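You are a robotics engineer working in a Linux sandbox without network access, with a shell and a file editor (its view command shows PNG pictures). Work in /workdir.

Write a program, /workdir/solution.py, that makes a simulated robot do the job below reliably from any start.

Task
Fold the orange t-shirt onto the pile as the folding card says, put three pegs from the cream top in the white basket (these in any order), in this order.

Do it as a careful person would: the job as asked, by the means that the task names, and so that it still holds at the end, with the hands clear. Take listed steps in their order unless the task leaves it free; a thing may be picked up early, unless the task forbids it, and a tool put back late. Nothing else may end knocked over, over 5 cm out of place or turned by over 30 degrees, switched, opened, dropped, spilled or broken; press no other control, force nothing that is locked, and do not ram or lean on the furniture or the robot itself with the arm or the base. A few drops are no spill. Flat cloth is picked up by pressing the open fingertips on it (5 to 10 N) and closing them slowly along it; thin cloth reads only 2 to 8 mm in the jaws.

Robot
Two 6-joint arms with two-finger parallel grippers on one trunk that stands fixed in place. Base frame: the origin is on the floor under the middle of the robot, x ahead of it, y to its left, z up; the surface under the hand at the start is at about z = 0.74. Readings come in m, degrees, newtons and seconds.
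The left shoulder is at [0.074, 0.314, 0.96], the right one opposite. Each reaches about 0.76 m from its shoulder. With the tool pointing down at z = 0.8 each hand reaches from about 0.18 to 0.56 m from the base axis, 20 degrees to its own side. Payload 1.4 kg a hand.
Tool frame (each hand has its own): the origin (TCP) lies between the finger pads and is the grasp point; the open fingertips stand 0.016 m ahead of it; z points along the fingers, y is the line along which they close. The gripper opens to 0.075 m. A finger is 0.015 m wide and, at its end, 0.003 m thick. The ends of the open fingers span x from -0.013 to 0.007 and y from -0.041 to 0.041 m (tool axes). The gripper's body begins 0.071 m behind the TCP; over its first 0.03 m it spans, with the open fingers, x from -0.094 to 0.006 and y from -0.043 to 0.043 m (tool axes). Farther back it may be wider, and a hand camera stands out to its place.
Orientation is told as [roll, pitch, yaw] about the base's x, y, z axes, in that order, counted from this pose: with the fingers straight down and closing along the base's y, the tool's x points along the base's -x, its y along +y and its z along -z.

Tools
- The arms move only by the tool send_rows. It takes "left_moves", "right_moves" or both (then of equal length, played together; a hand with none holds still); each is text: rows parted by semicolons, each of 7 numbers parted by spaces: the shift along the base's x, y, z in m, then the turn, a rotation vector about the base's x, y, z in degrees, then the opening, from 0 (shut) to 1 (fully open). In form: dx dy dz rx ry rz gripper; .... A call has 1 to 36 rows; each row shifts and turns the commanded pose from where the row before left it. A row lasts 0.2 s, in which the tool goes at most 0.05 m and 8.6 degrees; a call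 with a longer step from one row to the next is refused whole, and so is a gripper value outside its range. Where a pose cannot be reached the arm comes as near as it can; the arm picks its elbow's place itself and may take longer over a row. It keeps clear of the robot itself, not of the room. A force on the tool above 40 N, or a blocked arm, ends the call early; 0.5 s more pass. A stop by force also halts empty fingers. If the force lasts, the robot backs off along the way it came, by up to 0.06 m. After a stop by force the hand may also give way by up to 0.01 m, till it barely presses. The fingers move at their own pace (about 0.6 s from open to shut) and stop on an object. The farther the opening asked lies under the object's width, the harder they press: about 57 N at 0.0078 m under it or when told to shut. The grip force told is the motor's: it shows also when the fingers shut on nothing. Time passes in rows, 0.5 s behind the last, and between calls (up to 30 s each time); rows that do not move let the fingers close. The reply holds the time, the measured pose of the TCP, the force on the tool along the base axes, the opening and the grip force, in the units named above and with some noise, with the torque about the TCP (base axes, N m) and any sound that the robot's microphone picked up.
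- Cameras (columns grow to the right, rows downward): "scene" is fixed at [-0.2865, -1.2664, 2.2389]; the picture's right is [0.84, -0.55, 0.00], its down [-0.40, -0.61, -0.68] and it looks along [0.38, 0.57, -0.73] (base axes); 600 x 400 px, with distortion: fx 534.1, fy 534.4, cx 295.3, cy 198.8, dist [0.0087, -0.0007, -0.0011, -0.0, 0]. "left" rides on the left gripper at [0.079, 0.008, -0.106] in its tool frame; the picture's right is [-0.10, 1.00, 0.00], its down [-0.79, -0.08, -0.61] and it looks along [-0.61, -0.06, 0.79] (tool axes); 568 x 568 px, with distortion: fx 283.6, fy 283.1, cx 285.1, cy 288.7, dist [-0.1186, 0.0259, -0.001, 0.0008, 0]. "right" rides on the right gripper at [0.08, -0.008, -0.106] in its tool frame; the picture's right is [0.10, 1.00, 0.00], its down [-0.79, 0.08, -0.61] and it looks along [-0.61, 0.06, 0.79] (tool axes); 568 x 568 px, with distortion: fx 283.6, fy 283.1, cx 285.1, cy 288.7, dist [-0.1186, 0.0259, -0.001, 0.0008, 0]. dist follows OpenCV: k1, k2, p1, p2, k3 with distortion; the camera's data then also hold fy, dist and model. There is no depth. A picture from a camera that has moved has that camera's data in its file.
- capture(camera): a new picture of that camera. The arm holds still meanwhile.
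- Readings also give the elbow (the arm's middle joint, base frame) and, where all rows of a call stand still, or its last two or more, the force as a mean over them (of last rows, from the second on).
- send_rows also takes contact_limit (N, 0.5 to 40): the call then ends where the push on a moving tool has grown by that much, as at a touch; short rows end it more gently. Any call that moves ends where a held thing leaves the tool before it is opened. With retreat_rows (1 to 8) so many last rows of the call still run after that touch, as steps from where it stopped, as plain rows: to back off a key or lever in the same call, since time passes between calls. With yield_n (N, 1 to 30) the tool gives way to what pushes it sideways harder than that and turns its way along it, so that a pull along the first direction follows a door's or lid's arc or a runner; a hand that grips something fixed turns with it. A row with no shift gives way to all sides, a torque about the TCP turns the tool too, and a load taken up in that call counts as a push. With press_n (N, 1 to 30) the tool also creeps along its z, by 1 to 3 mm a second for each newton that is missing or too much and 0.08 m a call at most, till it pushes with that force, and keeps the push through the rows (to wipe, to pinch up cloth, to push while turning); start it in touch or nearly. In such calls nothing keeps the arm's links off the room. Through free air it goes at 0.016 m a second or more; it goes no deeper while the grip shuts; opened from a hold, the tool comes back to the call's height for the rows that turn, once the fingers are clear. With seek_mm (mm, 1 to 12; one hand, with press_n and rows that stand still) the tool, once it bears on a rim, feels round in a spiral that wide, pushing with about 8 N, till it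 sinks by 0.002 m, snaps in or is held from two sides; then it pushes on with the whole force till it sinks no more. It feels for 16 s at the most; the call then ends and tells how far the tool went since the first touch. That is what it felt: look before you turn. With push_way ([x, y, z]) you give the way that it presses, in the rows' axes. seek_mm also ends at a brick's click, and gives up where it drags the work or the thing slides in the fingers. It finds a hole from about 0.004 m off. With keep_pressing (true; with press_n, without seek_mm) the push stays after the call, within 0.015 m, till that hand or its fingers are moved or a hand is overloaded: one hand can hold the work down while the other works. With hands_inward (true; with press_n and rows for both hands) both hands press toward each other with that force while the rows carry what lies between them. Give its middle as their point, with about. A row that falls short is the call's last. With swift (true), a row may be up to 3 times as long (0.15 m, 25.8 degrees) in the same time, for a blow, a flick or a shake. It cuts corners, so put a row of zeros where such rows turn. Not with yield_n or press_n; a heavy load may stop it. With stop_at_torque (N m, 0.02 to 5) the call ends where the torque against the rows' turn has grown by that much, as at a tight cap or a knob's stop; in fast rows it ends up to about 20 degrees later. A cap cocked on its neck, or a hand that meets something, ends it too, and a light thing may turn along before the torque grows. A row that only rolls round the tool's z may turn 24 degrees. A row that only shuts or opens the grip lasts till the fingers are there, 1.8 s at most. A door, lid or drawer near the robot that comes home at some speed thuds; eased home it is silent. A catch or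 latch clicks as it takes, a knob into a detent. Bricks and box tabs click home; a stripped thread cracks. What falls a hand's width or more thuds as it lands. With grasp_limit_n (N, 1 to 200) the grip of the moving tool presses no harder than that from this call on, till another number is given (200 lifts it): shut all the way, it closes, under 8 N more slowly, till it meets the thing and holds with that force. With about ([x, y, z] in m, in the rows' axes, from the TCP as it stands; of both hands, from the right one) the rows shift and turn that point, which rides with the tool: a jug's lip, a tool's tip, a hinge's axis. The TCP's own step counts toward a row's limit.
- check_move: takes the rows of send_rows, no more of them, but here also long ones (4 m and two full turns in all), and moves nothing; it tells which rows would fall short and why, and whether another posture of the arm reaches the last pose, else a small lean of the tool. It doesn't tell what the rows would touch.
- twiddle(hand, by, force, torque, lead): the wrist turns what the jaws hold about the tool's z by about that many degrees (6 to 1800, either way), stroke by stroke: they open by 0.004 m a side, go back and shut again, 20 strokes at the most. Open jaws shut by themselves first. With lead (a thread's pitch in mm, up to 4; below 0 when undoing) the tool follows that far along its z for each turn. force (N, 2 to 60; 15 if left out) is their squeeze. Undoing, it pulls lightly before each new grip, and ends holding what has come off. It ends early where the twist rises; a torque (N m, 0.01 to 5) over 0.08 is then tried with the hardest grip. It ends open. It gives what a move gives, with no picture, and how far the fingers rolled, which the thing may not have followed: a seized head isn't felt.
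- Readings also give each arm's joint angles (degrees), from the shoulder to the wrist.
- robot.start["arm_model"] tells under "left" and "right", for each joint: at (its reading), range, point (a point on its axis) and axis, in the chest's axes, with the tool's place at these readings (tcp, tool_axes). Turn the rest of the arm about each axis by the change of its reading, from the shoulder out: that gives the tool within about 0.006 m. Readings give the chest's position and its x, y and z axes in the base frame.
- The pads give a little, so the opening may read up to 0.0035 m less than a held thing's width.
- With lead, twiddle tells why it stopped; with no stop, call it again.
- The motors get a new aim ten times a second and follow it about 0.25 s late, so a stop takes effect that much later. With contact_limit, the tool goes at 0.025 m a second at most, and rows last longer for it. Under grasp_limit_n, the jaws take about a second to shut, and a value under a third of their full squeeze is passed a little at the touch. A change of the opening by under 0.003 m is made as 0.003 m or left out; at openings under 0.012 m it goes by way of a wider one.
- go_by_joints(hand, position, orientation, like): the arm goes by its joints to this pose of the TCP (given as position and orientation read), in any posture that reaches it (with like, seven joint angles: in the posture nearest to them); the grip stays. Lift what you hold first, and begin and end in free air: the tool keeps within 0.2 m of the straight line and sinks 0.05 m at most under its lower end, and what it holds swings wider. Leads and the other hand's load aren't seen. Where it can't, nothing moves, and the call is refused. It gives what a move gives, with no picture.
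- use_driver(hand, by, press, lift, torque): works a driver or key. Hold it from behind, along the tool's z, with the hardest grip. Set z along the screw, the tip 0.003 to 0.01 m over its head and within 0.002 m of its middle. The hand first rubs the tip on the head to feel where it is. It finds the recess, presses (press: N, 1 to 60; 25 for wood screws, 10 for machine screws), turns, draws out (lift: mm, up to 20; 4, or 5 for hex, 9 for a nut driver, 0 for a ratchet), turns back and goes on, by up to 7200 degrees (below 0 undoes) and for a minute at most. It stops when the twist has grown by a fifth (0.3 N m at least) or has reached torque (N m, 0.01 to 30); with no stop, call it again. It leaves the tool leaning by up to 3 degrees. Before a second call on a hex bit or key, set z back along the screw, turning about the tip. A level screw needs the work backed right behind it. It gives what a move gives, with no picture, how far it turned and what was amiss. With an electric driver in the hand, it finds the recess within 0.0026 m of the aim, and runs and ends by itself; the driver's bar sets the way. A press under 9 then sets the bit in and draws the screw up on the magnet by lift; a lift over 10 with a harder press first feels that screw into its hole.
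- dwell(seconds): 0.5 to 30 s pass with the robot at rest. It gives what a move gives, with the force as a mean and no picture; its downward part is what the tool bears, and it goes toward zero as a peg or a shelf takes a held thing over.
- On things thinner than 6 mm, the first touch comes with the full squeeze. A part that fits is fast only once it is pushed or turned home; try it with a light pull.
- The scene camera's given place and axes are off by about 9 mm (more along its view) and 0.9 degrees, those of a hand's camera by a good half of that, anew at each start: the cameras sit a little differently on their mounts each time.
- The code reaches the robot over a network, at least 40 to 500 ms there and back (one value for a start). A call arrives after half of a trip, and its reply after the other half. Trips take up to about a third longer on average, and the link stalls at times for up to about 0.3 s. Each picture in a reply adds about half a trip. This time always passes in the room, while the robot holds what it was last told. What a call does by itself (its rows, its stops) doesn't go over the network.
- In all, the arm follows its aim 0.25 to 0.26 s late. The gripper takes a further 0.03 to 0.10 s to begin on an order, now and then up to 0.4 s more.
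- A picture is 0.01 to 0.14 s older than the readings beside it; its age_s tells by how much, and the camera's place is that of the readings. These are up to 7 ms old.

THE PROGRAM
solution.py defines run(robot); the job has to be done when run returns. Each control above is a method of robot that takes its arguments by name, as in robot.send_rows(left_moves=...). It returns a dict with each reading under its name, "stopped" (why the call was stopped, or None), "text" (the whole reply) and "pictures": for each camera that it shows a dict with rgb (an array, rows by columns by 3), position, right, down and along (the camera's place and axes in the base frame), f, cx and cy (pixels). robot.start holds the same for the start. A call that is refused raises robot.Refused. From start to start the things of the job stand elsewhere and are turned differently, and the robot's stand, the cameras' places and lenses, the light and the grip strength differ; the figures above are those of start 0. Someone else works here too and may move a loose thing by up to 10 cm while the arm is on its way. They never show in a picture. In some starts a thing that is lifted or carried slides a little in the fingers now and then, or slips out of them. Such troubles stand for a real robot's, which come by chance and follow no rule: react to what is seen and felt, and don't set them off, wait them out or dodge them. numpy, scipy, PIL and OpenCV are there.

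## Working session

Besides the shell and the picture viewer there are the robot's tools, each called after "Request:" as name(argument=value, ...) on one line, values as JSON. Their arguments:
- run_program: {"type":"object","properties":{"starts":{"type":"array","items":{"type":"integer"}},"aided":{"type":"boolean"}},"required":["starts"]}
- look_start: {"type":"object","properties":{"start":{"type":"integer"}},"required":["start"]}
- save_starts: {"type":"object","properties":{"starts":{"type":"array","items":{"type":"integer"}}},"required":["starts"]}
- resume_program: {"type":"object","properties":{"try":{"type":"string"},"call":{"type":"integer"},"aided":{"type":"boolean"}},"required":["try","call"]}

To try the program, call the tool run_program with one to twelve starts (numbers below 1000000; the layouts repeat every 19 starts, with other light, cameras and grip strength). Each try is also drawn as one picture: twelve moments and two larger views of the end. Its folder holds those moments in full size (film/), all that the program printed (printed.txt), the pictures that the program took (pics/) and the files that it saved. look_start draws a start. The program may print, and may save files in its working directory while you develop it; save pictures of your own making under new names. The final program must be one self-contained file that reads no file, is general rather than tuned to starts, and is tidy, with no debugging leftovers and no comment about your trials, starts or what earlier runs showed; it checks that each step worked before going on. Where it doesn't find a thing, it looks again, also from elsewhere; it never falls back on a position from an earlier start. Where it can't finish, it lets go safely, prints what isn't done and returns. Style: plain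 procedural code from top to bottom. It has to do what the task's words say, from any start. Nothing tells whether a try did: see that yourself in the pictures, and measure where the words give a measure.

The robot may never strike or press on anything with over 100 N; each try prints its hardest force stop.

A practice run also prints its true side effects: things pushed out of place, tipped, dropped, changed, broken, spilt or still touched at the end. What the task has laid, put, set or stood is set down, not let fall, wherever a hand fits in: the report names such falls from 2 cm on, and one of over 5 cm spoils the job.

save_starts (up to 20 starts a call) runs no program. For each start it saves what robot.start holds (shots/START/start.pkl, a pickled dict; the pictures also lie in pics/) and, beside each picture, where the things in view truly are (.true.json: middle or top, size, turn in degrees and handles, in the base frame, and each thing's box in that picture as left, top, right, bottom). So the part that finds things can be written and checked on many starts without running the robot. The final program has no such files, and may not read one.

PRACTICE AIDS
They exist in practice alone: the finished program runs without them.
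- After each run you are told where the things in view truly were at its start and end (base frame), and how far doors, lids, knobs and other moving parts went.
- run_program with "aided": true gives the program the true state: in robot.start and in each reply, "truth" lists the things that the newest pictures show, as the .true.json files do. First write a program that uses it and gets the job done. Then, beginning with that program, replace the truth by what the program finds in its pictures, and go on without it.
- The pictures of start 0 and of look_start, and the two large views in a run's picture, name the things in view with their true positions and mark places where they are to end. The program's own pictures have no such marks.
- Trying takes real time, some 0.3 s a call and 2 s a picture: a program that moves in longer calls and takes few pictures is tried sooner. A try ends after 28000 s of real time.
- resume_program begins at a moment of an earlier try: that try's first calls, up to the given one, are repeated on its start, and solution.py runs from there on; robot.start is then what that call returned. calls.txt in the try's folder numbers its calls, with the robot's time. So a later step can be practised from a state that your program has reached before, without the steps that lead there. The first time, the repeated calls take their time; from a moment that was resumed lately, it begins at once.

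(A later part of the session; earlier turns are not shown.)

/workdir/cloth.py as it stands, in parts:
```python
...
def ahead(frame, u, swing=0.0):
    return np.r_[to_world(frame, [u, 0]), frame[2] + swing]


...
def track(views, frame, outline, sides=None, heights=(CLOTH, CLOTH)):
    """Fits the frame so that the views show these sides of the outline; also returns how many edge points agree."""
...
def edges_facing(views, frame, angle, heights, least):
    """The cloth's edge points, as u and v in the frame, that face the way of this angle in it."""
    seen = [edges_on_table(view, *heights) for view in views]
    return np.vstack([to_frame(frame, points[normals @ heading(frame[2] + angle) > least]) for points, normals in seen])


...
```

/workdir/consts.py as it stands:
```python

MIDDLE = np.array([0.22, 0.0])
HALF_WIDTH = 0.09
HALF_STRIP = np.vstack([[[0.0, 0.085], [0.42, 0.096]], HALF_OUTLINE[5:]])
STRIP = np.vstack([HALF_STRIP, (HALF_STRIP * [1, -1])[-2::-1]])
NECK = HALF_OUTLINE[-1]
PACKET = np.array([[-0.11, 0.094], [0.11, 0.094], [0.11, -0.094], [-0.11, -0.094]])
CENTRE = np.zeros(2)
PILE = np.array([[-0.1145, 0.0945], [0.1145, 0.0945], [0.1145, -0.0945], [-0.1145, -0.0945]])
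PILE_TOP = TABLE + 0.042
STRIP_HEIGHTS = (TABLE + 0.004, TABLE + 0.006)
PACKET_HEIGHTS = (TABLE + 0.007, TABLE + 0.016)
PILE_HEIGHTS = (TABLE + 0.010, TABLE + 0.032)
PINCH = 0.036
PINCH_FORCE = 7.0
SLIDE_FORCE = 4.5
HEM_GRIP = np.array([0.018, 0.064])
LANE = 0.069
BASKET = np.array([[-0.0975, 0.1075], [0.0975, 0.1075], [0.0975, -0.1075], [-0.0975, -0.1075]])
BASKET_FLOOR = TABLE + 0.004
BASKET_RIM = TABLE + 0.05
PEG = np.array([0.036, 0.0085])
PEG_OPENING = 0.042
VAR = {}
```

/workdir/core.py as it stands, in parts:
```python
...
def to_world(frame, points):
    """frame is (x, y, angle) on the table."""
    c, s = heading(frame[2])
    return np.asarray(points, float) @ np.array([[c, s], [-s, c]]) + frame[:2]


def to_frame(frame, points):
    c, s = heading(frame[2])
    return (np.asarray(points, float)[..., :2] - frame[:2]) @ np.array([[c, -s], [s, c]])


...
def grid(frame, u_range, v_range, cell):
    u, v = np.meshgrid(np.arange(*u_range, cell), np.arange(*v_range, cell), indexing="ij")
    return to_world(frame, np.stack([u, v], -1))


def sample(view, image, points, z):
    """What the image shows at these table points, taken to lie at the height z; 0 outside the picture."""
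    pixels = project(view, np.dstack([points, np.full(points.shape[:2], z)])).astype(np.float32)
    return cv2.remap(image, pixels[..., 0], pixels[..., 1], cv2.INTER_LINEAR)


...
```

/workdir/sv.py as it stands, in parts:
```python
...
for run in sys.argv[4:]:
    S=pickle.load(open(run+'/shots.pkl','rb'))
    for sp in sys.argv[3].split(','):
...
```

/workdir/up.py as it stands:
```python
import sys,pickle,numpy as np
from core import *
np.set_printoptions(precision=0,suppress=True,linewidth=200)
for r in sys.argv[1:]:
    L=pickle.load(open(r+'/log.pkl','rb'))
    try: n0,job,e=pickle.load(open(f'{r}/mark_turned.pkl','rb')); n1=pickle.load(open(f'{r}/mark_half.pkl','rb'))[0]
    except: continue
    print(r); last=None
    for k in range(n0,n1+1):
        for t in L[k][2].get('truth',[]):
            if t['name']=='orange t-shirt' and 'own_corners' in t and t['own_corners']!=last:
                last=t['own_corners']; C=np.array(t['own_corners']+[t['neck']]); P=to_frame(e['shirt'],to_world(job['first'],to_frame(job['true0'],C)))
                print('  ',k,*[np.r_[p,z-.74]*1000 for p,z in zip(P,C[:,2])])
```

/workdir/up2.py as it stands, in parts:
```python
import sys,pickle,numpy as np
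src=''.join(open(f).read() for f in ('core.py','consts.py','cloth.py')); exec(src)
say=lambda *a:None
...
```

```bash
cd /workdir && python3 up.py runs/025_start{39,55,59,66,81} runs/024_*; cat > up3.py <<'EOF'
import sys,pickle,numpy as np
exec(open('core.py').read()+open('consts.py').read()+open('cloth.py').read())
say=lambda *a:None
np.set_printoptions(precision=0,suppress=True,linewidth=200)
T=[]
for r in sys.argv[1:]:
    try: n0,job,e=pickle.load(open(f'{r}/mark_turned.pkl','rb'))
    except: continue
    V=[v for t,v in pickle.load(open(r+'/shots.pkl','rb')) if t=='up']
    if not V: continue
    strip=e['shirt']; collar=np.minimum(STRIP[:,0],np.roll(STRIP[:,0],-1))>0.4
    drawn,ag=track(V,ahead(strip,0.064-.18),STRIP,collar,STRIP_HEIGHTS)
    out=[r,'neck',1000*to_frame(strip,to_world(drawn,NECK)),'ang',round(1000*(drawn[2]-strip[2]))]
    for side in (1,-1):
        uv=edges_facing(V,drawn,side*np.pi/2,STRIP_HEIGHTS,.8); uv=uv[(uv[:,0]>.28)&(uv[:,0]<.42)&(abs(uv[:,1]*side-.09)<.04)]
        p=to_frame(strip,to_world(drawn,uv)) if len(uv) else np.zeros((1,2))
        out+=['n',len(uv),1000*np.percentile(p[:,0],[5,95]),1000*np.percentile(p[:,1],[10,50,90])]
    print(*out)
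    G=grid(strip,(0.0,.36),(-.15,.15),.0012)
    for v in V:
        im=np.ascontiguousarray(sample(v,v['rgb'],G,.745)[::-1,::-1]); cv2.line(im,(125,0),(125,300),(0,255,255),1); cv2.putText(im,r[-11:]+v['name'][0],(3,13),0,0.45,(0,255,255),1); T.append(im)
while len(T)%6: T.append(T[0]*0)
cv2.imwrite('v/a.png',np.vstack([np.hstack(T[i:i+6]) for i in range(0,len(T),6)])[:,:,::-1])
EOF
python3 up3.py runs/025_* runs/024_*
```

```text
runs/025_start39
   66 [ -0. -23.  21.] [ 7. 31. 18.] [337.   0.  18.] [330.  12.  37.] [420.   1.   2.]
   68 [ -1. -23.  21.] [ 5. 34. 18.] [337.   0.  18.] [330.  12.  37.] [420.   1.   2.]
   69 [ -6. -30.  23.] [ 4. 49. 28.] [328.  -3.  18.] [316.  11.  39.] [410.  -5.   2.]
   70 [ 11. -17. 204.] [  6.  42. 209.] [242.  -4.  18.] [230.  10.  39.] [325.  -2.   2.]
   71 [  8. -17. 204.] [  4.  46. 207.] [239.  -4.  18.] [227.  10.  39.] [323.  -3.   2.]
   72 [  7. -16. 205.] [  4.  47. 207.] [239.  -4.  18.] [227.  10.  39.] [323.  -3.   2.]
   73 [289. -18.  40.] [266.  46.  46.] [245.  -2.  14.] [240.   4.  27.] [324.  -2.   2.]
   74 [328. -14.   6.] [329.  44.   6.] [250.  -6.  15.] [244.  -1.  28.] [330.  -3.   2.]
   75 [328. -14.   6.] [330.  43.   6.] [250.  -6.  10.] [243.  -2.  18.] [330.  -3.   2.]
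   76 [328. -14.   6.] [330.  43.   6.] [250.  -6.  14.] [244.  -1.  27.] [330.  -3.   2.]
runs/025_start55
   62 [ -2. -36.  21.] [11. 22. 15.] [332. -27.  14.] [337.  30.  15.] [422.   8.   2.]
   64 [ -2. -37.  22.] [10. 22. 15.] [332. -27.  14.] [337.  30.  15.] [422.   8.   2.]
   65 [ -3. -50.  28.] [-6. 35. 13.] [314. -34.  13.] [322.  24.  14.] [407.  -3.   2.]
   66 [ -5. -48.  27.] [-6. 36. 14.] [314. -34.  13.] [322.  24.  14.] [407.  -3.   2.]
   67 [ -1. -49.  27.] [-6. 37. 14.] [314. -34.  13.] [322.  24.  14.] [407.  -3.   2.]
   68 [  5. -52. 203.] [ -9.  32. 191.] [229. -31.  13.] [234.  27.  14.] [322.   4.   2.]
   69 [ -1. -51. 203.] [-10.  37. 188.] [228. -31.  14.] [233.  27.  14.] [319.   4.   2.]
   71 [263. -47.  44.] [257.  37.  34.] [233. -31.  13.] [237.  26.  12.] [323.   4.   2.]
   72 [345. -41.  17.] [334.  37.   5.] [249. -36.  13.] [247.  21.  13.] [334.   7.   2.]
   73 [344. -41.  18.] [334.  37.   5.] [249. -36.  13.] [247.  21.  13.] [334.   7.   2.]
runs/025_start59
   72 [-2. -8. 23.] [11. 19. 16.] [324.  45.  22.] [324.  -2.  32.] [400.  37.   2.]
   74 [-5. -8. 21.] [ 9. 20. 15.] [324.  44.  22.] [324.  -2.  32.] [400.  36.   2.]
   75 [ -6. -25.  39.] [-9. 28. 19.] [320.  41.  22.] [314.  -6.  32.] [396.  24.   2.]
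   76 [  4. -21. 217.] [ -3.  23. 199.] [244.  33.  22.] [235. -14.  32.] [321.   9.   2.]
   77 [  2. -20. 217.] [ -5.  26. 197.] [242.  33.  22.] [233. -14.  32.] [319.   8.   2.]
   78 [  1. -19. 217.] [ -5.  28. 197.] [243.  33.  22.] [233. -14.  32.] [319.   8.   2.]
   79 [273. -15.  56.] [264.  36.  47.] [255.  32.  13.] [252. -12.  17.] [322.   7.   2.]
   80 [331.  -9.   4.] [323.  24.   4.] [256.  31.  16.] [252. -13.  19.] [324.   5.   2.]
   81 [331.  -9.   4.] [323.  24.   4.] [256.  31.  15.] [252. -12.  14.] [324.   4.   2.]
   82 [332.  -9.   4.] [323.  24.   4.] [256.  31.  16.] [252. -13.  18.] [324.   5.   2.]
runs/025_start66
   67 [ -5. -18.  18.] [12. 72. 13.] [314. -22.  22.] [304.   9.  18.] [411. -11.   2.]
   71 [ -7. -16.  19.] [10. 76. 10.] [314. -22.  22.] [304.   9.  17.] [411. -11.   2.]
   72 [-15. -28.  16.] [15. 74. 21.] [300. -25.  22.] [292.   6.  16.] [401. -20.   2.]
   73 [ -6. -25. 199.] [ 14.  68. 194.] [225. -31.  22.] [214.   1.  17.] [325. -20.   2.]
   74 [ -9. -25. 198.] [ 11.  73. 193.] [220. -31.  22.] [209.   0.  17.] [320. -20.   2.]
   75 [-10. -24. 197.] [ 11.  73. 193.] [220. -31.  22.] [209.   0.  17.] [320. -20.   2.]
   76 [276. -18.  49.] [273.  70.  32.] [239. -30.  17.] [222.  -0.  16.] [329. -17.   2.]
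   77 [324. -14.   5.] [304.  73.  15.] [238. -30.  17.] [223.  -0.  16.] [330. -19.   2.]
runs/025_start81
   67 [  8. -17.  15.] [ 7. 21. 16.] [330. -41.  15.] [323.  24.  15.] [418. -10.   2.]
   69 [  9. -15.  16.] [ 7. 22. 15.] [330. -41.  15.] [323.  24.  15.] [418. -10.   2.]
   70 [ -2. -20.  20.] [ 5. 27. 23.] [320. -40.  15.] [315.  25.  15.] [411. -12.   2.]
   71 [ 12. -15. 207.] [ 25.  14. 201.] [237. -55.  15.] [228.   9.  15.] [326. -22.   2.]
   72 [ 11. -16. 206.] [ 29.  16. 200.] [235. -56.  15.] [225.   8.  15.] [323. -23.   2.]
   73 [  9. -17. 206.] [ 29.  18. 200.] [233. -56.  15.] [224.   8.  15.] [322. -23.   2.]
   74 [286. -15.  46.] [296.  25.  29.] [244. -58.  15.] [230.   8.  14.] [328. -19.   2.]
   75 [321.  -9.   5.] [306.  21.   7.] [244. -57.  16.] [231.   8.  14.] [329. -19.   2.]
   77 [321.  -9.   4.] [306.  21.   7.] [244. -57.  16.] [231.   8.  14.] [329. -19.   2.]
runs/024_start19
   61 [  2. -13.  12.] [-1. 14. 19.] [339.  -3.  16.] [347.  38.  18.] [422.  14.   2.]
   63 [ -2. -19.  11.] [-2. 14. 19.] [339.  -3.  16.] [347.  38.  18.] [422.  14.   2.]
   64 [ -3. -43.  27.] [-9. 23. 22.] [323.  -2.  16.] [330.  39.  18.] [407.  14.   2.]
   65 [  2. -36. 213.] [ -2.  25. 203.] [235.  -2.  16.] [241.  40.  18.] [319.  17.   2.]
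   66 [  1. -37. 213.] [ -3.  27. 202.] [232.  -2.  16.] [238.  40.  18.] [316.  16.   2.]
   67 [  0. -37. 213.] [ -4.  27. 202.] [232.  -2.  16.] [238.  40.  18.] [316.  16.   2.]
   68 [226. -31.  50.] [237.  39.  52.] [234.  -2.  11.] [243.  39.   7.] [316.  15.   2.]
   69 [294. -12.  12.] [296.  24.  10.] [235.  -2.  13.] [243.  39.  11.] [316.  15.   2.]
runs/024_start22
   60 [ 10. -14.  16.] [10. 25. 18.] [345. -15.  11.] [333.  33.   9.] [427.  -4.   2.]
   62 [  8. -15.  16.] [ 9. 25. 18.] [344. -15.  11.] [333.  33.   9.] [427.  -4.   2.]
   63 [ 11. -29.  40.] [ 5. 28. 21.] [329. -18.  12.] [318.  31.   9.] [412.  -6.   2.]
   64 [ 28. -25. 221.] [  8.  22. 198.] [245. -23.  12.] [233.  26.   9.] [328. -11.   2.]
   65 [ 28. -26. 221.] [  7.  23. 197.] [244. -23.  12.] [232.  26.   9.] [327. -10.   2.]
   66 [ 26. -28. 220.] [  6.  24. 197.] [243. -23.  12.] [231.  26.   9.] [327. -10.   2.]
   67 [253. -33.  56.] [233.  21.  39.] [246. -23.  10.] [236.  26.   8.] [328. -12.   2.]
   68 [291. -26.  13.] [291.  13.  10.] [247. -23.  10.] [237.  26.  10.] [330. -12.   2.]
runs/024_start26
   60 [  3. -31.  17.] [ 9. 22. 18.] [339. -46.  24.] [318.  34.   8.] [426.  -6.   2.]
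   62 [  2. -29.  17.] [ 7. 24. 17.] [339. -46.  24.] [318.  34.   8.] [426.  -6.   2.]
   63 [  2. -44.  19.] [-3. 32. 21.] [326. -49.  24.] [307.  32.   7.] [414. -12.   2.]
   64 [  7. -38. 207.] [ 13.  26. 202.] [237. -51.  24.] [219.  30.   8.] [325. -15.   2.]
   65 [  4. -43. 205.] [  8.  26. 201.] [234. -52.  24.] [216.  29.   8.] [323. -14.   2.]
   66 [  3. -43. 205.] [  7.  26. 201.] [234. -52.  24.] [216.  29.   8.] [323. -14.   2.]
   67 [236. -46.  51.] [232.  23.  51.] [241. -53.   6.] [223.  28.   5.] [326. -18.   2.]
   68 [304. -40.  24.] [300.  18.   9.] [243. -54.  13.] [225.  29.   7.] [329. -18.   2.]
   69 [303. -39.  24.] [300.  18.   9.] [243. -54.  13.] [225.  29.   7.] [329. -18.   2.]
runs/024_start29
   59 [  3. -24.  17.] [11. 22. 16.] [332. -33.  10.] [340.  33.  13.] [423.   9.   2.]
   61 [  1. -27.  17.] [10. 23. 16.] [332. -33.  10.] [340.  33.  13.] [423.   9.   2.]
   62 [  3. -41.  23.] [-1. 29. 20.] [323. -35.  10.] [335.  31.  13.] [417.   2.   2.]
   63 [  3. -41.  24.] [-1. 29. 20.] [323. -35.  10.] [335.  31.  13.] [417.   2.   2.]
   64 [ 15. -33. 215.] [  3.  32. 190.] [239. -37.  10.] [249.  28.  13.] [332.   3.   2.]
   65 [ 11. -33. 215.] [  2.  35. 189.] [236. -37.  10.] [245.  28.  13.] [330.   3.   2.]
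   66 [ 10. -32. 215.] [  2.  36. 189.] [236. -38.  10.] [245.  28.  13.] [328.   2.   2.]
   67 [256. -34.  55.] [239.  34.  42.] [241. -41.   8.] [252.  26.   9.] [332.  -1.   2.]
   68 [302. -30.   6.] [303.  26.  12.] [242. -42.  11.] [253.  25.   9.] [333.  -4.   2.]
runs/024_start31
   67 [ -3. -23.  18.] [10. 17. 20.] [340. -34.  14.] [329.   2.  22.] [428.  -2.   2.]
   69 [ -1. -21.  17.] [ 7. 17. 20.] [340. -34.  14.] [328.   2.  22.] [428.  -2.   2.]
   70 [  3. -35.  25.] [-1. 23. 28.] [329. -31.  14.] [318.   5.  22.] [418.   2.   2.]
   72 [ 16. -33. 210.] [  8.  13. 200.] [245. -28.  14.] [232.   6.  22.] [332.   7.   2.]
   73 [ 11. -34. 208.] [  8.  18. 199.] [241. -29.  14.] [229.   6.  22.] [328.   7.   2.]
   74 [ 10. -35. 208.] [  7.  18. 199.] [241. -29.  14.] [229.   6.  22.] [328.   7.   2.]
   75 [244. -30.  48.] [253.  29.  47.] [247. -29.  10.] [237.   5.  14.] [332.   7.   2.]
   76 [304. -17.  10.] [297.  18.   6.] [247. -29.  12.] [238.   4.  17.] [332.   7.   2.]
runs/024_start35
   61 [ 14. -13.  17.] [-2. 25. 19.] [320. -44.  26.] [335.  25.  17.] [421.   7.   2.]
   63 [  5. -24.  18.] [-2. 25. 19.] [320. -44.  26.] [335.  25.  17.] [421.   7.   2.]
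   64 [  2. -46.  28.] [-2. 38. 23.] [310. -46.  25.] [328.  25.  17.] [417.   6.   2.]
   65 [ 12. -31. 215.] [  9.  33. 203.] [224. -52.  26.] [241.  18.  17.] [330.   2.   2.]
   66 [ 10. -34. 214.] [  5.  34. 202.] [223. -51.  26.] [240.  18.  17.] [328.   2.   2.]
   67 [ 10. -34. 214.] [  4.  34. 202.] [223. -51.  26.] [240.  18.  17.] [328.   2.   2.]
   68 [246. -38.  56.] [235.  33.  56.] [231. -51.  16.] [248.  18.  12.] [333.  -2.   2.]
   69 [303. -23.   9.] [307.  13.   8.] [232. -50.  18.] [250.  18.  14.] [335.  -4.   2.]
   70 [303. -23.   9.] [307.  13.   8.] [232. -50.  18.] [250.  19.  14.] [335.  -4.   2.]
runs/025_start39 neck [312.  -1.] ang 9 n 39 [167. 292.] [88. 96. 97.] n 62 [173. 293.] [-102.  -98.  -90.]
runs/025_start55 neck [309.   5.] ang 5 n 60 [168. 288.] [ 88. 101. 104.] n 71 [170. 285.] [-108.  -95.  -89.]
runs/025_start59 neck [311.  12.] ang 22 n 32 [170. 292.] [ 90.  95. 101.] n 72 [173. 291.] [-80. -76. -70.]
runs/025_start66 neck [312. -15.] ang -16 n 33 [177. 296.] [87. 88. 90.] n 34 [173. 295.] [-117. -110. -108.]
runs/025_start81 neck [312. -18.] ang -12 n 33 [176. 295.] [76. 78. 81.] n 30 [192. 297.] [-117. -108. -105.]
runs/024_start19 neck [303.  17.] ang -11 n 33 [165. 285.] [97. 98. 99.] n 75 [162. 278.] [-92. -85. -78.]
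runs/024_start22 neck [311.  -7.] ang 29 n 37 [166. 292.] [88. 89. 89.] n 64 [176. 290.] [-112. -108. -100.]
runs/024_start26 neck [312.  -9.] ang 43 n 35 [168. 293.] [89. 91. 94.] n 59 [177. 295.] [-113. -111.  -93.]
runs/024_start29 neck [316.   4.] ang -54 n 57 [180. 297.] [ 87. 102. 103.] n 63 [173. 285.] [-112.  -95.  -87.]
runs/024_start31 neck [317.   8.] ang 7 n 59 [175. 295.] [ 90. 101. 105.] n 65 [179. 295.] [-91. -83. -79.]
runs/024_start35 neck [316.   6.] ang 73 n 66 [170. 285.] [73. 83. 86.] n 64 [182. 301.] [-113. -105.  -88.]
```

View /workdir/v/a.png

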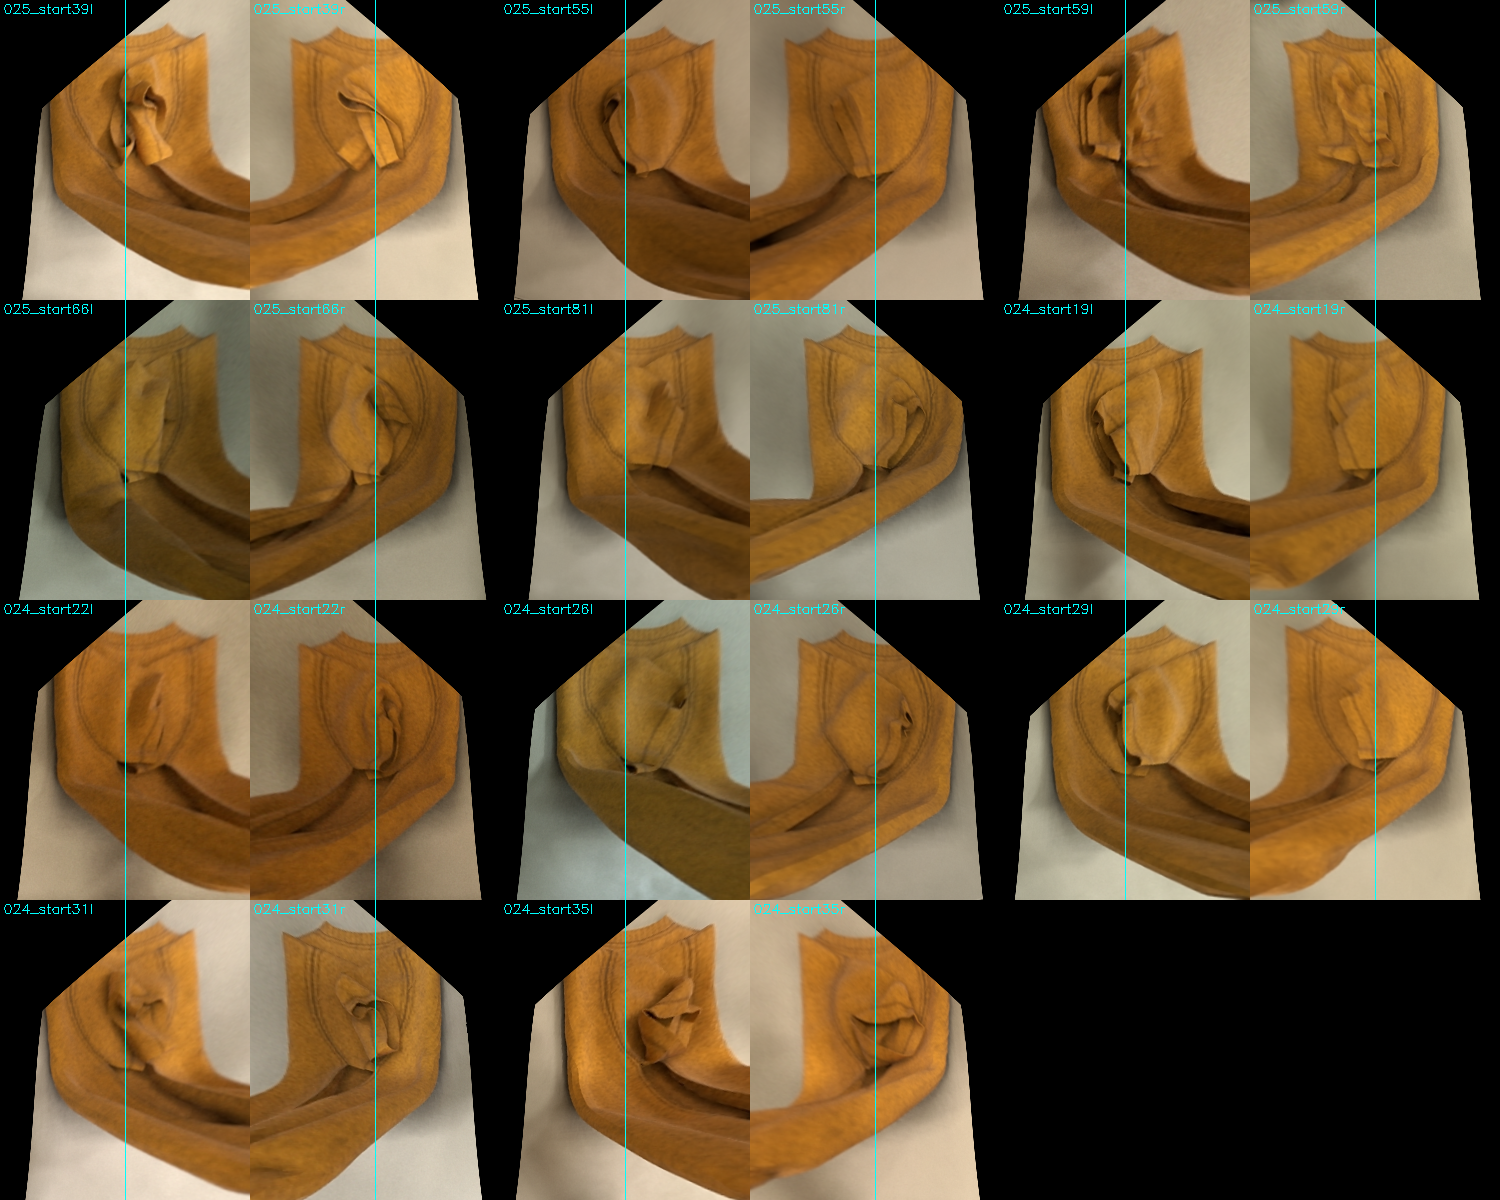

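```bash
cd /workdir && for d in runs/025_start{52,66,39,81}; do echo $d; awk '/MARK slid/{f=1} /MARK far/{f=0} f' $d/say.txt | grep -E "^(grasp|pinched|end|slack|unfolded)" | sed -E 's/ rot \[[^]]*\]//g'; done; echo; for d in runs/025_start{81,59,39,55,66}; do echo $d; awk '/MARK end/{f=1} /MARK done/{f=0} f' $d/say.txt | grep -E "^(OPEN|down|pinched|slack|hanging)" | sed -E 's/ rot \[[^]]*\]//g'; done;  grep -h "OPEN END" runs/025*/say.txt
```

```text
runs/025_start52
grasp left 0.0 0.28 lean 30 yaw -53
grasp right 0.0 0.4 lean 37 yaw -46
slack [(0.0, 4.6)]
pinched [0.0, 0.0025] [45.8, 60.1] l [-7.1 -1.4 -4.4] r [-2.1  2.5 -1.6]
grasp left 0.012 0.28 lean 30 yaw -53
pinched [0.002] [46.2] l [-2.9  2.8 -4.7]
end l [ 1.6 -1.4  0.4] r [ 1.9 -1.6  6.3]
unfolded left 0
unfolded right 0
runs/025_start66
grasp left 0.0 0.0 lean 28 yaw -92
grasp right 0.0 0.28 lean 0 yaw 72
pinched [0.0017, 0.0017] [59.5, 60.6] l [-1.9  2.7 -0.3] r [5.6 1.4 0.8]
grasp left 0.012 0.0 lean 25 yaw -92
pinched [0.002] [59.9] l [-6.8  2.7  0. ]
end l [-0.3 -5.1  6.4] r [-3.6  4.3 -0.4]
unfolded left 0
unfolded right 0
runs/025_start39
grasp left 0.0 0.28 lean 25 yaw -73
grasp right 0.0 0.0 lean 0 yaw -269
pinched [0.002, 0.0034] [51.4, 48.7] l [-15.6   3.6  -2.9] r [0.8 1.1 0.5]
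end l [-6.1  1.1 -1.7] r [ 0.3 -1.6 -0.8]
unfolded left 0
unfolded right 0
runs/025_start81
grasp left 0.0 0.0 lean 18 yaw -90
grasp right 0.0 0.28 lean 0 yaw 74
pinched [0.0027, 0.002] [46.9, 45.5] l [ 1.9  1.1 -0.3] r [ 4.3  0.2 -0.8]
end l [ 1.  -1.4  1.9] r [-2.6  3.4 -3.6]
unfolded left 0
unfolded right 0

runs/025_start81
down l [-2.   5.  -1.8] r [-3.2 -2.1 -0.9]
pinched [0.002, 0.0078] [49.9, 31.6] l [-10.4   2.9  -4. ] r [3.4 1.  1. ]
down l [-3.8  5.8 -2.6]
pinched [0.0] [38.9] l [-21.7   5.2  -5.2]
down l [-3.3  5.1 -4.9]
slack [(0.0016, 0.9)]
pinched [0.0008] [50.5] l [-7.4  6.3 -5.3]
down l [-2.2  4.  -4.9]
pinched [0.0004] [50.1] l [-3.2  5.9 -5.3]
down l [-2.6  4.5 -5.2]
pinched [0.0] [27.1] l [-3.9  5.8 -5.4]
runs/025_start59
down l [-3.6  4.4 -3.1] r [-4.6 -4.  -3.3]
pinched [0.0032, 0.0064] [42.9, 39.8] l [-6.4  4.5 -4.8] r [ 2.  -3.  -2.1]
down l [-5.4  3.8 -3.5]
pinched [0.003] [51.5] l [-25.6   8.3  -5.9]
down l [-4.2  3.7 -4.1]
pinched [0.003] [50.6] l [-13.2   7.7  -5.7]
down l [-5.1  4.6 -5.1]
slack [(0.0074, 5.2)]
pinched [0.0035] [14.4] l [-3.7  5.9 -5.5]
hanging [0.0037, 0.0062] [14.8, 39.5]
runs/025_start39
down l [-1.9  1.  -1.3] r [-2.  -0.1  0.2]
pinched [0.0031, 0.0064] [50.6, 51.3] l [-1.5  0.3 -1.8] r [4.9 3.4 2.2]
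down l [-2.1  1.4  0.1]
slack [(0.0036, 19.9)]
pinched [0.0034] [40.4] l [-4.6  2.  -1.6]
down l [-0.3  1.   0.3]
pinched [0.0048] [30.9] l [-4.8  2.  -1.5]
hanging [0.0042, 0.0062] [50.5, 50.7]
runs/025_start55
down l [-2.5 -0.4 -1.2] r [-5.4 -1.9 -1.2]
pinched [0.0042, 0.0068] [53.2, 25.9] l [ 6.  -3.9  1.3] r [0.5 0.3 1.1]
down l [-2.5  2.7  0. ]
pinched [0.0042] [53.2] l [ 4.7  1.  -0. ]
down l [-1.2  2.1  1.1]
pinched [0.007] [46.2] l [1.6 0.3 0.3]
hanging [0.0068, 0.0066] [45.7, 24.0]
runs/025_start66
down l [-0.7 -0.2  2.8] r [-3.6  0.4  1.6]
pinched [0.0034, 0.0028] [60.0, 59.8] l [ 3.8 -1.8  1.8] r [-9.7  0.6 -0.7]
down l [-3.6  3.   2.2] r [-3.3 -1.8  0.7]
pinched [0.0042, 0.0025] [51.9, 59.7] l [-0.7  1.   0.6] r [-10.2  -2.3  -1.5]
down l [-4.5  3.6  2.3] r [-3.4 -1.4  0.5]
pinched [0.0034, 0.0028] [46.8, 58.1] l [-7.   2.  -0.2] r [-6.6 -0.9 -1.2]
down l [-3.7  2.4  2.6] r [-2.2 -1.5 -0.3]
pinched [0.0048, 0.0045] [47.0, 59.5] l [-5.4 -0.7  0.2] r [-1.3 -1.1 -0.8]
hanging [0.0045, 0.0045] [45.2, 58.3]
OPEN END [0.1774 0.1887] {'left': array([-6.1913, -1.0366,  2.0617]), 'right': array([-1.4968,  0.7994,  2.2716])}
OPEN END [0.1816 0.1913] {'left': array([-1.5058,  0.558 ,  2.8286]), 'right': array([-3.8796,  2.6658,  7.6212])}
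OPEN END [0.1698 0.1795] {'left': array([-2.6793,  3.528 ,  9.0911]), 'right': array([0.0482, 2.1399, 4.7827])}
OPEN END [0.1868 0.2179] {'left': array([-11.4138,  -6.8895,  -4.25  ]), 'right': array([ 2.2977,  6.7578, 24.1528])}
OPEN END [0.1837 0.1811] {'left': array([-12.6935,  -6.7926,  -0.1048]), 'right': array([-1.6029,  1.6968,  6.0755])}
```

```bash
cd /workdir && for d in runs/025_start{52,81,59,39,55,66}; do echo $d; awk '/MARK turned/{f=1} /MARK half/{f=0} f' $d/say.txt | grep -E "^(down|pinched|slack)" | sed -E 's/ rot \[[^]]*\]//g'; done; cat sv.py; python3 sv.py v/a.png 6 far,turned runs/025_start{52,66,81,59,39,55}
```

```text
runs/025_start52
down l [-2.7  2.4 -0.9] r [-3.6 -0.9 -0.5]
pinched [0.004, 0.0] [59.9, 36.3] l [ 3.3  3.5 -0.2] r [-14.8  -4.8  -1.7]
down r [-2.  -1.5 -1.6]
pinched [0.0] [33.3] r [-0.6 -2.5 -2. ]
down r [-0.6 -0.4 -1.8]
slack [(0.0008, 3.8)]
pinched [0.0] [41.1] r [ 0.5 -0.9 -1.7]
down r [-1.1 -1.1 -1.5]
pinched [0.0] [45.6] r [-1.6 -1.7 -1.7]
down r [ 0.4 -1.7 -1.9]
slack [(0.0, 18.8)]
pinched [0.0] [46.4] r [-0.2 -2.5 -2. ]
runs/025_start81
down l [-1.2  4.6 -2.7] r [-2.9  0.7  0.7]
pinched [0.0027, 0.0039] [49.7, 50.3] l [ 3.3  4.  -2. ] r [-0.7  1.8  0.4]
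runs/025_start59
down l [-2.4  4.2 -0.9] r [-5.  -1.5 -1.4]
pinched [0.0037, 0.0046] [51.4, 34.1] l [-5.8  3.4 -2.6] r [ 0.3 -0.8 -1.1]
runs/025_start39
down l [-1.8  3.5 -1.6] r [-4.2 -1.9 -0.6]
pinched [0.0034, 0.0036] [51.0, 51.2] l [ 3.3  3.1 -0.7] r [1.3 0.7 0.3]
runs/025_start55
down l [-0.7  0.5  2.1] r [-3.7 -1.   2.1]
slack [(0.0066, 14.0), (0.0062, 14.7)]
pinched [0.0062, 0.0048] [24.5, 53.3] l [-3.4 -1.4  0.5] r [-5.6 -0.2  1.6]
runs/025_start66
down l [-2.   3.9 -0.1] r [-3.5 -0.1 -0.5]
pinched [0.0025, 0.0039] [59.7, 51.3] l [-2.7  2.9 -0.4] r [-1.2 -0.  -0.4]
# sv.py out cols tag:cam,... runs : top views of the whole strip in the frame of the tag's mark
import pickle,sys,cv2,numpy as np
from core import *
T=[];nc=int(sys.argv[2]);cell=0.0018
for run in sys.argv[4:]:
    S=pickle.load(open(run+'/shots.pkl','rb'))
    for sp in sys.argv[3].split(','):
        tag,cam=(sp.split(':')+[''])[:2]
        try: f=pickle.load(open(f'{run}/mark_{tag}.pkl','rb'))[2]['shirt']; V=[v for t,v in S if t==tag][-2:]
        except: V=[]
        P=grid(f if V else np.zeros(3),(-0.04,0.48),(-0.2,0.2) if tag in('near','slid') else (-0.14,0.14),cell)[::-1,::-1]
        im=np.zeros(P.shape[:2]+(3,),np.uint8)
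        if V:
            I=[sample(v,v['rgb'],P,TABLE+.008) for v in V if not cam or v['name']==cam]
            D=[np.linalg.norm(P-v['place'][:2],axis=-1)+9*(i.max(-1)<75) for v,i in zip([v for v in V if not cam or v['name']==cam],I)]
            im=np.ascontiguousarray(np.take_along_axis(np.array(I),np.argmin(D,0)[None,...,None],0)[0])
        cv2.putText(im,run.split('start')[-1]+' '+tag,(3,13),0,0.45,(0,255,255),1); T.append(im)
R=[np.hstack(T[i:i+nc]) for i in range(0,len(T),nc)]; W=max(r.shape[1] for r in R)
cv2.imwrite(sys.argv[1],np.vstack([np.pad(r,((0,0),(0,W-r.shape[1]),(0,0))) for r in R])[:,:,::-1])
```

View /workdir/v/a.png

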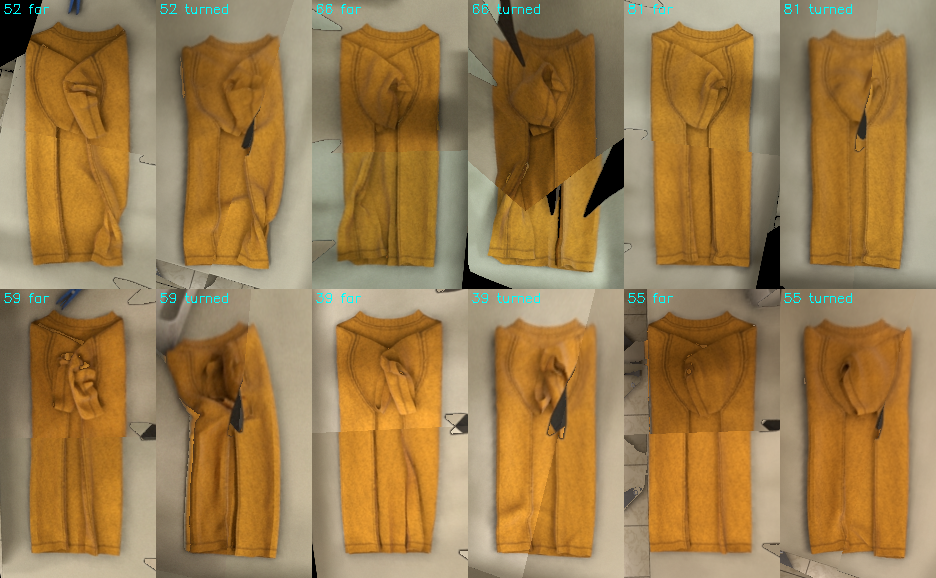

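```bash
cd /workdir && for d in runs/025_start{81,59,39,55,66} runs/024_*; do echo $d; grep -E "^(PILE|BOTH|laying|push )" $d/say.txt | sed -E 's/ rot \[[^]]*\]//g; s/array//g' | cut -c1-210; done
```

```text
runs/025_start81
PILE [ 0.4513 -0.6116  0.2124] [ 3.8904 -0.3492 20.1063] 126 error [6.5224 8.8702 4.8563] 0.802385 stack (([ 1., 10.]), -3.0)
laying place [ 0.38   -0.27    0.2124] [-0.0713  0.3416  0.    ] left reach 0.6377041748403889 slant -0.006591340942316393 strain 0.26000000000000006
PILE [ 0.3966 -0.2801  0.2784] [ 16.5854 -10.1202  65.9576] 85 error [  1.4004   9.316  -16.4525] 0.7696309 stack (([1., 2.]), -3.0)
BOTH [-0.0106 -0.3194 47.7671] [([-18.1086,  -8.9917, -30.3357]), ([ -0.137 ,  11.4188, -48.7703])]
runs/025_start59
PILE [ 0.4703 -0.6472 -0.2509] [ 3.9842  0.7567 14.8272] 101 error [ -1.0332  10.608  -33.8787] 0.80126345 stack (([-2.,  1.]), -3.0)
laying place [ 0.395  -0.28   -0.1009] [-0.0753  0.3672  0.15  ] left reach 0.6977285586942157 slant 0.3782456371332863 strain 0.58
PILE [ 0.4094 -0.2878 -0.1261] [ 14.4076  -7.813  -25.17  ] 118 error [  3.5961   9.6573 -31.2217] 0.7290007 stack (([  2., -14.]), -3.0)
BOTH [-16.0187   1.5885   3.3145] [([-25.7161,   1.9768, -10.2455]), ([  3.6051,   3.4166, -65.564 ])]
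push [ 0.0524 -0.1142] -0.053122083528009165 [[0.0, 0.0], [inf, 0.0]]
PILE [ 0.4051 -0.4059 -0.1864] [-26.4231   8.4327 -41.7443] 100 error [-8.6762 -7.5391 13.1678] 0.7943249 stack (([-1., -7.]), 0.0)
push [ 0.0675 -0.1125] -0.03224991369200783 [[0.0, 0.0], [inf, 0.0]]
PILE [ 0.4125 -0.5177 -0.217 ] [-38.1421  11.3346   1.6286] 125 error [-9.4351 -7.3583 52.3597] 0.7706279 stack (([-4., -0.]), 1.0)
push [ 0.0684 -0.1141] -0.03387851560096508 [[0.0, 0.0], [0.0, 0.0]]
PILE [ 0.4273 -0.6351 -0.2782] [-27.3977   8.6794 -27.2501] 130 error [-11.7572  -3.958   26.1377] 0.73486155 stack (([-8.,  6.]), 1.0)
runs/025_start39
PILE [ 0.4365 -0.5771 -0.3028] [ 2.5758 -0.4294  4.273 ] 116 error [  0.5643   8.6226 -35.5778] 0.80131847 stack (([-3.,  3.]), -3.0)
laying place [ 0.38   -0.17   -0.0028] [-0.0565  0.4071  0.3   ] left reach 0.5956196690872362 slant 0.29071722619284035 strain 0.13999999999999999
PILE [ 0.3849 -0.1757  0.0342] [ 4.8833 -5.684  37.0505] 78 error [0.8351 3.6378 4.7668] 0.71291333 stack (([-1.,  2.]), -3.0)
BOTH [-0.8644 -3.6398 -2.5286] [([ -0.7724,  -5.7952, -30.5979]), ([ -0.2088,   8.9816, -54.2092])]
push [ 0.0199 -0.1318] -0.10991839833859177 [[0.0, 0.0], [inf, inf]]
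PILE [ 0.3889 -0.3046 -0.1836] [ -17.7344    9.611  -100.6   ] 188 error [  4.3114   3.746  -90.874 ] 0.74221164 stack (([-1., -4.]), -3.0)
push [ 0.0676 -0.1296] -0.059618378843963454 [[0.0, 0.0], [inf, 0.0]]
PILE [ 0.376  -0.4176 -0.3234] [-55.6889  26.7857 -80.1843] 164 error [  3.0541   2.8918 -73.597 ] 0.68895066 stack (([-2., -1.]), -2.0)
PILE [ 0.3775 -0.4167 -0.3049] [ 1.4775  0.9233 18.4549] 192 error [  4.5315   3.8151 -55.1421] 0.7540806 stack (([-2., -1.]), -2.0)
push [ 0.0812 -0.1353] 0.0021109997494386246 [[0.0, 0.0], [inf, 0.0]]
PILE [ 0.3569 -0.543  -0.4042] [ -57.3847   27.1096 -101.396 ] 140 error [   2.4776    1.6959 -102.0672] 0.68468815 stack (([-2.,  0.]), -2.0)
PILE [ 0.3559 -0.541  -0.3796] [-0.9758  1.9902 24.6442] 175 error [  1.5017   3.6861 -77.423 ] 0.7310615 stack (([-2.,  0.]), -2.0)
runs/025_start55
PILE [ 0.4847 -0.5219 -0.3051] [ 2.5027 -0.3541 -8.4151] 121 error [  2.9725   4.8254 -52.6311] 0.80731004 stack (([-2.,  1.]), -3.0)
laying place [ 0.425  -0.23   -0.0051] [-0.0597  0.2919  0.3   ] left reach 0.6697377387235157 slant 0.3566635862486951 strain 0.46
PILE [ 0.4322 -0.2415  0.0936] [  7.202  -11.549   98.6433] 86 error [ 1.219   1.7958 14.3996] 0.7367868 stack (([1., 5.]), -3.0)
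BOTH [-2.0851 -1.9871 38.1582] [([-18.9766,  -6.0915, -21.3233]), ([  0.7574,   9.5938, -68.6445])]
push [ 0.0161 -0.1406] -0.18280171930528274 [[0.0, 0.0], [inf, 0.0]]
PILE [ 0.4428 -0.3775 -0.0557] [-18.5642   5.6193   9.7814] 173 error [-1.1857 -9.0236  4.7642] 0.74018335 stack (([-1., -2.]), -3.0)
push [ 0.0698 -0.1419] -0.1844785252030005 [[0.0, 0.0], [inf, 0.0]]
PILE [ 0.4611 -0.5084 -0.2506] [-43.4419  14.5995 -10.4712] 165 error [  0.1897 -12.854   19.2541] 0.7125992 stack (([-2.,  0.]), -1.0)
PILE [ 0.4593 -0.5066 -0.2619] [ -1.7903   1.851  -11.2369] 192 error [ -1.6005 -11.003    8.0172] 0.7324059 stack (([-2.,  0.]), -1.0)
runs/025_start66
PILE [ 0.4275 -0.6368 -0.1073] [ 15.7599 -10.1455  14.3556] 85 error [  4.4884   3.3704 -22.7049] 0.7606161 stack (([-2., -1.]), -3.0)
laying place [ 0.365  -0.17   -0.0323] [-0.0625  0.4668  0.075 ] left reach 0.5885787365207786 slant 0.2028981978089721 strain 0.11999999999999998
PILE [ 0.3762 -0.1714 -0.118 ] [ 11.1611  -1.4201 -85.7239] 97 error [ 3.3719 11.8696  1.4778] 0.70089006 stack (([-1., -4.]), -3.0)
BOTH [0.5273 0.1482 4.6546] [([ -2.38  ,  -0.7642, -16.9781]), ([  5.0279,  11.4921, -47.6164])]
push [ 0.0494 -0.1481] 0.0025156926223148385 [[0.0, 0.0], [inf, inf]]
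PILE [ 0.3768 -0.3285 -0.2811] [ -28.626     7.4697 -168.8348] 132 error [   8.5897   -0.2003 -144.2112] 0.72045994 stack (([-1., -6.]), -3.0)
push [ 0.0846 -0.1411] 0.08693310849935665 [[0.0, 0.0], [inf, 0.0]]
PILE [ 0.3309 -0.4587 -0.3453] [ -88.0415   28.7745 -151.1358] 131 error [ -10.6511    7.6523 -121.1475] 0.6273457 stack (([-1., -3.]), -3.0)
PILE [ 0.3465 -0.4643 -0.3299] [15.6125 -5.6065 15.4329] 125 error [   4.9614    2.0459 -105.7146] 0.7465185 stack (([-1., -3.]), -3.0)
push [ 0.0822 -0.1369] 0.1779917270223684 [[0.0, 0.0], [inf, 0.0]]
PILE [ 0.3281 -0.6016 -0.3118] [ -51.815    18.8757 -159.8774] 106 error [ -6.8668   4.7936 -87.6002] 0.70481515 stack (([-3., -2.]), -2.0)
PILE [ 0.3354 -0.6056 -0.3188] [ 7.3781 -4.04   -7.0018] 120 error [  0.5113   0.7536 -94.602 ] 0.7627259 stack (([-3., -2.]), -2.0)
runs/024_start19
PILE [ 0.4033 -0.4926 -0.023 ] [  7.773    1.7603 -53.5123] 116 error [ -4.85     0.3507 -22.1407] 0.7609698 stack (([-2., -0.]), -3.0)
laying place [ 0.38  -0.18   0.077] [-0.0233  0.3126  0.1   ] left reach 0.5918811121169097 slant 0.047505613427355264 strain 0.08000000000000002
PILE [ 0.3828 -0.181   0.1263] [ 2.8098 -0.9927 49.2961] 72 error [ -0.8622   3.5988 -29.9243] 0.7422656 stack (([1., 6.]), -3.0)
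BOTH [-0.8527 -6.3473  8.5872] [([  0.7221, -11.4438, -20.6989]), ([ -2.8781,   8.5257, -54.7479])]
runs/024_start22
PILE [ 0.3822 -0.3843  0.1428] [13.4052 -0.991  -0.4114] 68 error [  8.8322   4.979  -14.6172] 0.73948795 stack (([ 1., 10.]), -3.0)
laying place [ 0.38   -0.18    0.1428] [-0.0022  0.2043  0.    ] left reach 0.582789691333767 slant -0.13212775907047103 strain 0.07999999999999996
PILE [ 0.3777 -0.1888  0.2657] [ -2.2669  -8.8361 122.8543] 104 error [ 5.9955  2.3649 38.424 ] 0.7181921 stack (([1., 8.]), -2.0)
BOTH [ 4.9774 -2.8369 13.7799] [([ 4.9319, -3.9612, -4.4472]), ([  2.5184,  11.103 , -26.071 ])]
push [-0.02  -0.093] -0.04910513402314115 [[0.0, 0.0], [inf, 0.0]]
PILE [ 0.3817 -0.2737  0.0532] [   2.212    15.4286 -138.6917] 111 error [  8.5485  12.5088 -86.7504] 0.69301367 stack (([1., 6.]), -3.0)
push [-0.0054 -0.1104] 0.08958657397604282 [[0.0, 0.0], [inf, 0.0]]
PILE [ 0.373  -0.3736  0.0184] [  -9.2129   10.6439 -124.4426] 124 error [ 11.5663  12.4183 -86.6998] 0.6615109 stack (([0., 3.]), -4.0)
runs/024_start26
PILE [ 0.5472 -0.5821  0.1647] [ 1.7883  3.3887 -8.1556] 111 error [7.1544 3.5733 6.0489] 0.8111271 stack (([1., 9.]), -2.0)
laying place [ 0.44   -0.3     0.0647] [-0.1072  0.2821 -0.1   ] left reach 0.7205188006766583 slant 0.248479363197057 strain 0.6800000000000003
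PILE [ 0.4547 -0.3139  0.2826] [ 14.7035 -13.8788 217.8508] 104 error [ 5.3553  1.346  36.6332] 0.7427716 stack (([2., 6.]), -3.0)
PILE [ 0.4493 -0.3037  0.2848] [  9.2605  -3.7123 220.0833] 92 error [ 4.7689  2.4343 38.8658] 0.74109226 stack (([1., 5.]), -2.0)
PILE [ 0.4448 -0.2971  0.1317] [ 4.7931  2.9388 66.9646] 69 error [ 5.285   8.0061 -9.5332] 0.7167533 stack (([2., 5.]), -2.0)
BOTH [-4.7767 -0.2484 33.1729] [([-19.4876,  -6.1568, -59.1798]), ([  3.3448,  11.1265, -45.7317])]
push [ 0.0314 -0.1461] -0.004835373386966185 [[0.0, 0.0], [0.0, 0.0]]
PILE [ 0.4742 -0.4316  0.0573] [ -16.7657   12.0983 -112.2729] 142 error [  3.8969  11.9515 -83.9353] 0.787796 stack (([1., 6.]), -3.0)
push [ 0.0643 -0.1544] 0.10743752464758968 [[0.0, np.float64(1.3)], [0.0, 0.0]]
PILE [ 0.5326 -0.5749  0.1175] [-14.5946   7.1792 -47.1965] 111 error [  5.4471   3.5471 -23.6943] 0.7264085 stack (([-1., 15.]), -1.0)
runs/024_start29
PILE [ 0.4591 -0.6142  0.4574] [15.6977  1.0957  5.6589] 102 error [-3.3811  0.9082 -2.1193] 0.8180598 stack (([-3.,  1.]), -2.0)
laying place [ 0.365  -0.22    0.1574] [-0.0941  0.3942 -0.3   ] left reach 0.5981365306118565 slant -0.07313755167123936 strain 0.12
PILE [ 0.3796 -0.2381  0.5075] [ 14.6446 -18.1262 350.129 ] 108 error [ 1.3506 -0.5183 13.1031] 0.75409967 stack (([-5., -4.]), -3.0)
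PILE [ 0.374  -0.2214  0.4784] [  9.038   -1.4077 321.0287] 83 error [-0.1645  0.2234  1.4561] 0.7558214 stack (([-5., -4.]), -3.0)
PILE [ 0.3748 -0.2216  0.4847] [  9.8278  -1.5575 327.2996] 85 error [0.6254 0.0736 7.727 ] 0.7531954 stack (([-5., -4.]), -3.0)
BOTH [-0.1202 -4.1403  3.7535] [([  7.5741,  -7.7735, -29.2516]), ([ -6.8247,   7.1662, -48.4894])]
push [-0.0348 -0.1279] -0.007775350513386736 [[0.0, 0.0], [0.0, 0.0]]
PILE [ 0.4218 -0.3364  0.4019] [ 19.3591  18.8617 -71.0401] 161 error [ -4.1047   2.9434 -57.6087] 0.7841367 stack (([-5., -4.]), -3.0)
push [-0.0372 -0.1351] 0.027744701174098163 [[0.0, 0.0], [0.0, 0.0]]
PILE [ 0.4612 -0.458   0.3685] [ 20.7737  17.2974 -61.1896] 146 error [ -6.3601   0.0891 -56.1469] 0.7974532 stack (([-4., -4.]), -3.0)
push [-0.0582 -0.145 ] 0.08893426149751082 [[0.0, inf], [0.0, 0.0]]
PILE [ 0.4804 -0.6023  0.403 ] [ 21.324   11.8767 -54.3656] 79 error [ -2.011    4.6706 -39.0316] 0.70657325 stack (([ 3., 13.]), 1.0)
runs/024_start31
PILE [ 0.4913 -0.5427 -0.038 ] [ 2.1309 -4.7493 30.9252] 102 error [ -3.2767   2.1733 -17.3519] 0.7680209 stack (([-2.,  1.]), -3.0)
laying place [ 0.38  -0.17   0.062] [-0.1113  0.3727  0.1   ] left reach 0.5870000718536091 slant 0.2781403866612244 strain 0.07999999999999997
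PILE [ 0.3934 -0.1692  0.1165] [13.3969  0.7597 54.5201] 108 error [  2.0988   8.0592 -54.818 ] 0.7056436 stack (([2., 3.]), -4.0)
BOTH [-0.311  -3.7564 14.1275] [([  1.2909, -11.7892, -27.6927]), ([ -0.6947,   5.5689, -74.3684])]
runs/024_start35
PILE [ 0.488  -0.4963 -0.3995] [-0.7673 -6.8956 24.5587] 91 error [  2.9435  10.3436 -16.139 ] 0.8069902 stack (([-5.,  7.]), -3.0)
laying place [ 0.455  -0.2    -0.0995] [-0.033   0.2963  0.3   ] left reach 0.6841707638999865 slant 0.360355808587264 strain 0.5199999999999999
PILE [ 0.4661 -0.2216 -0.0525] [ 11.0954 -21.5582  47.0114] 138 error [ 6.2264  1.141  34.1664] 0.74906194 stack (([ 11., -28.]), -5.0)
BOTH [-16.7527   3.7915  20.8611] [([-22.3802,   8.8908, -35.692 ]), ([ 4.2081,  0.7101, 36.115 ])]
push [ 0.0315 -0.1369] -0.16685305008308005 [[0.0, 0.0], [inf, inf]]
PILE [ 0.4582 -0.3423 -0.4472] [  -7.3374   15.3527 -214.5444] 56 error [ -10.7359   12.4224 -133.6435] 0.7556573 stack (([ 8., -8.]), 0.0)
push [ 0.0756 -0.126 ] 0.047691301340035464 [[0.0, 0.0], [inf, 0.0]]
PILE [ 0.4266 -0.4506 -0.6421] [ -45.32     38.0401 -242.6197] 50 error [ -14.4412   17.1266 -171.4922] 0.71659696 stack (([ 4., -4.]), -1.0)
PILE [ 0.4398 -0.4543 -0.7515] [  13.2028   -3.7478 -109.3933] 82 error [  -1.2384   13.3788 -280.8855] 0.7836227 stack (([ 4., -4.]), -1.0)
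```

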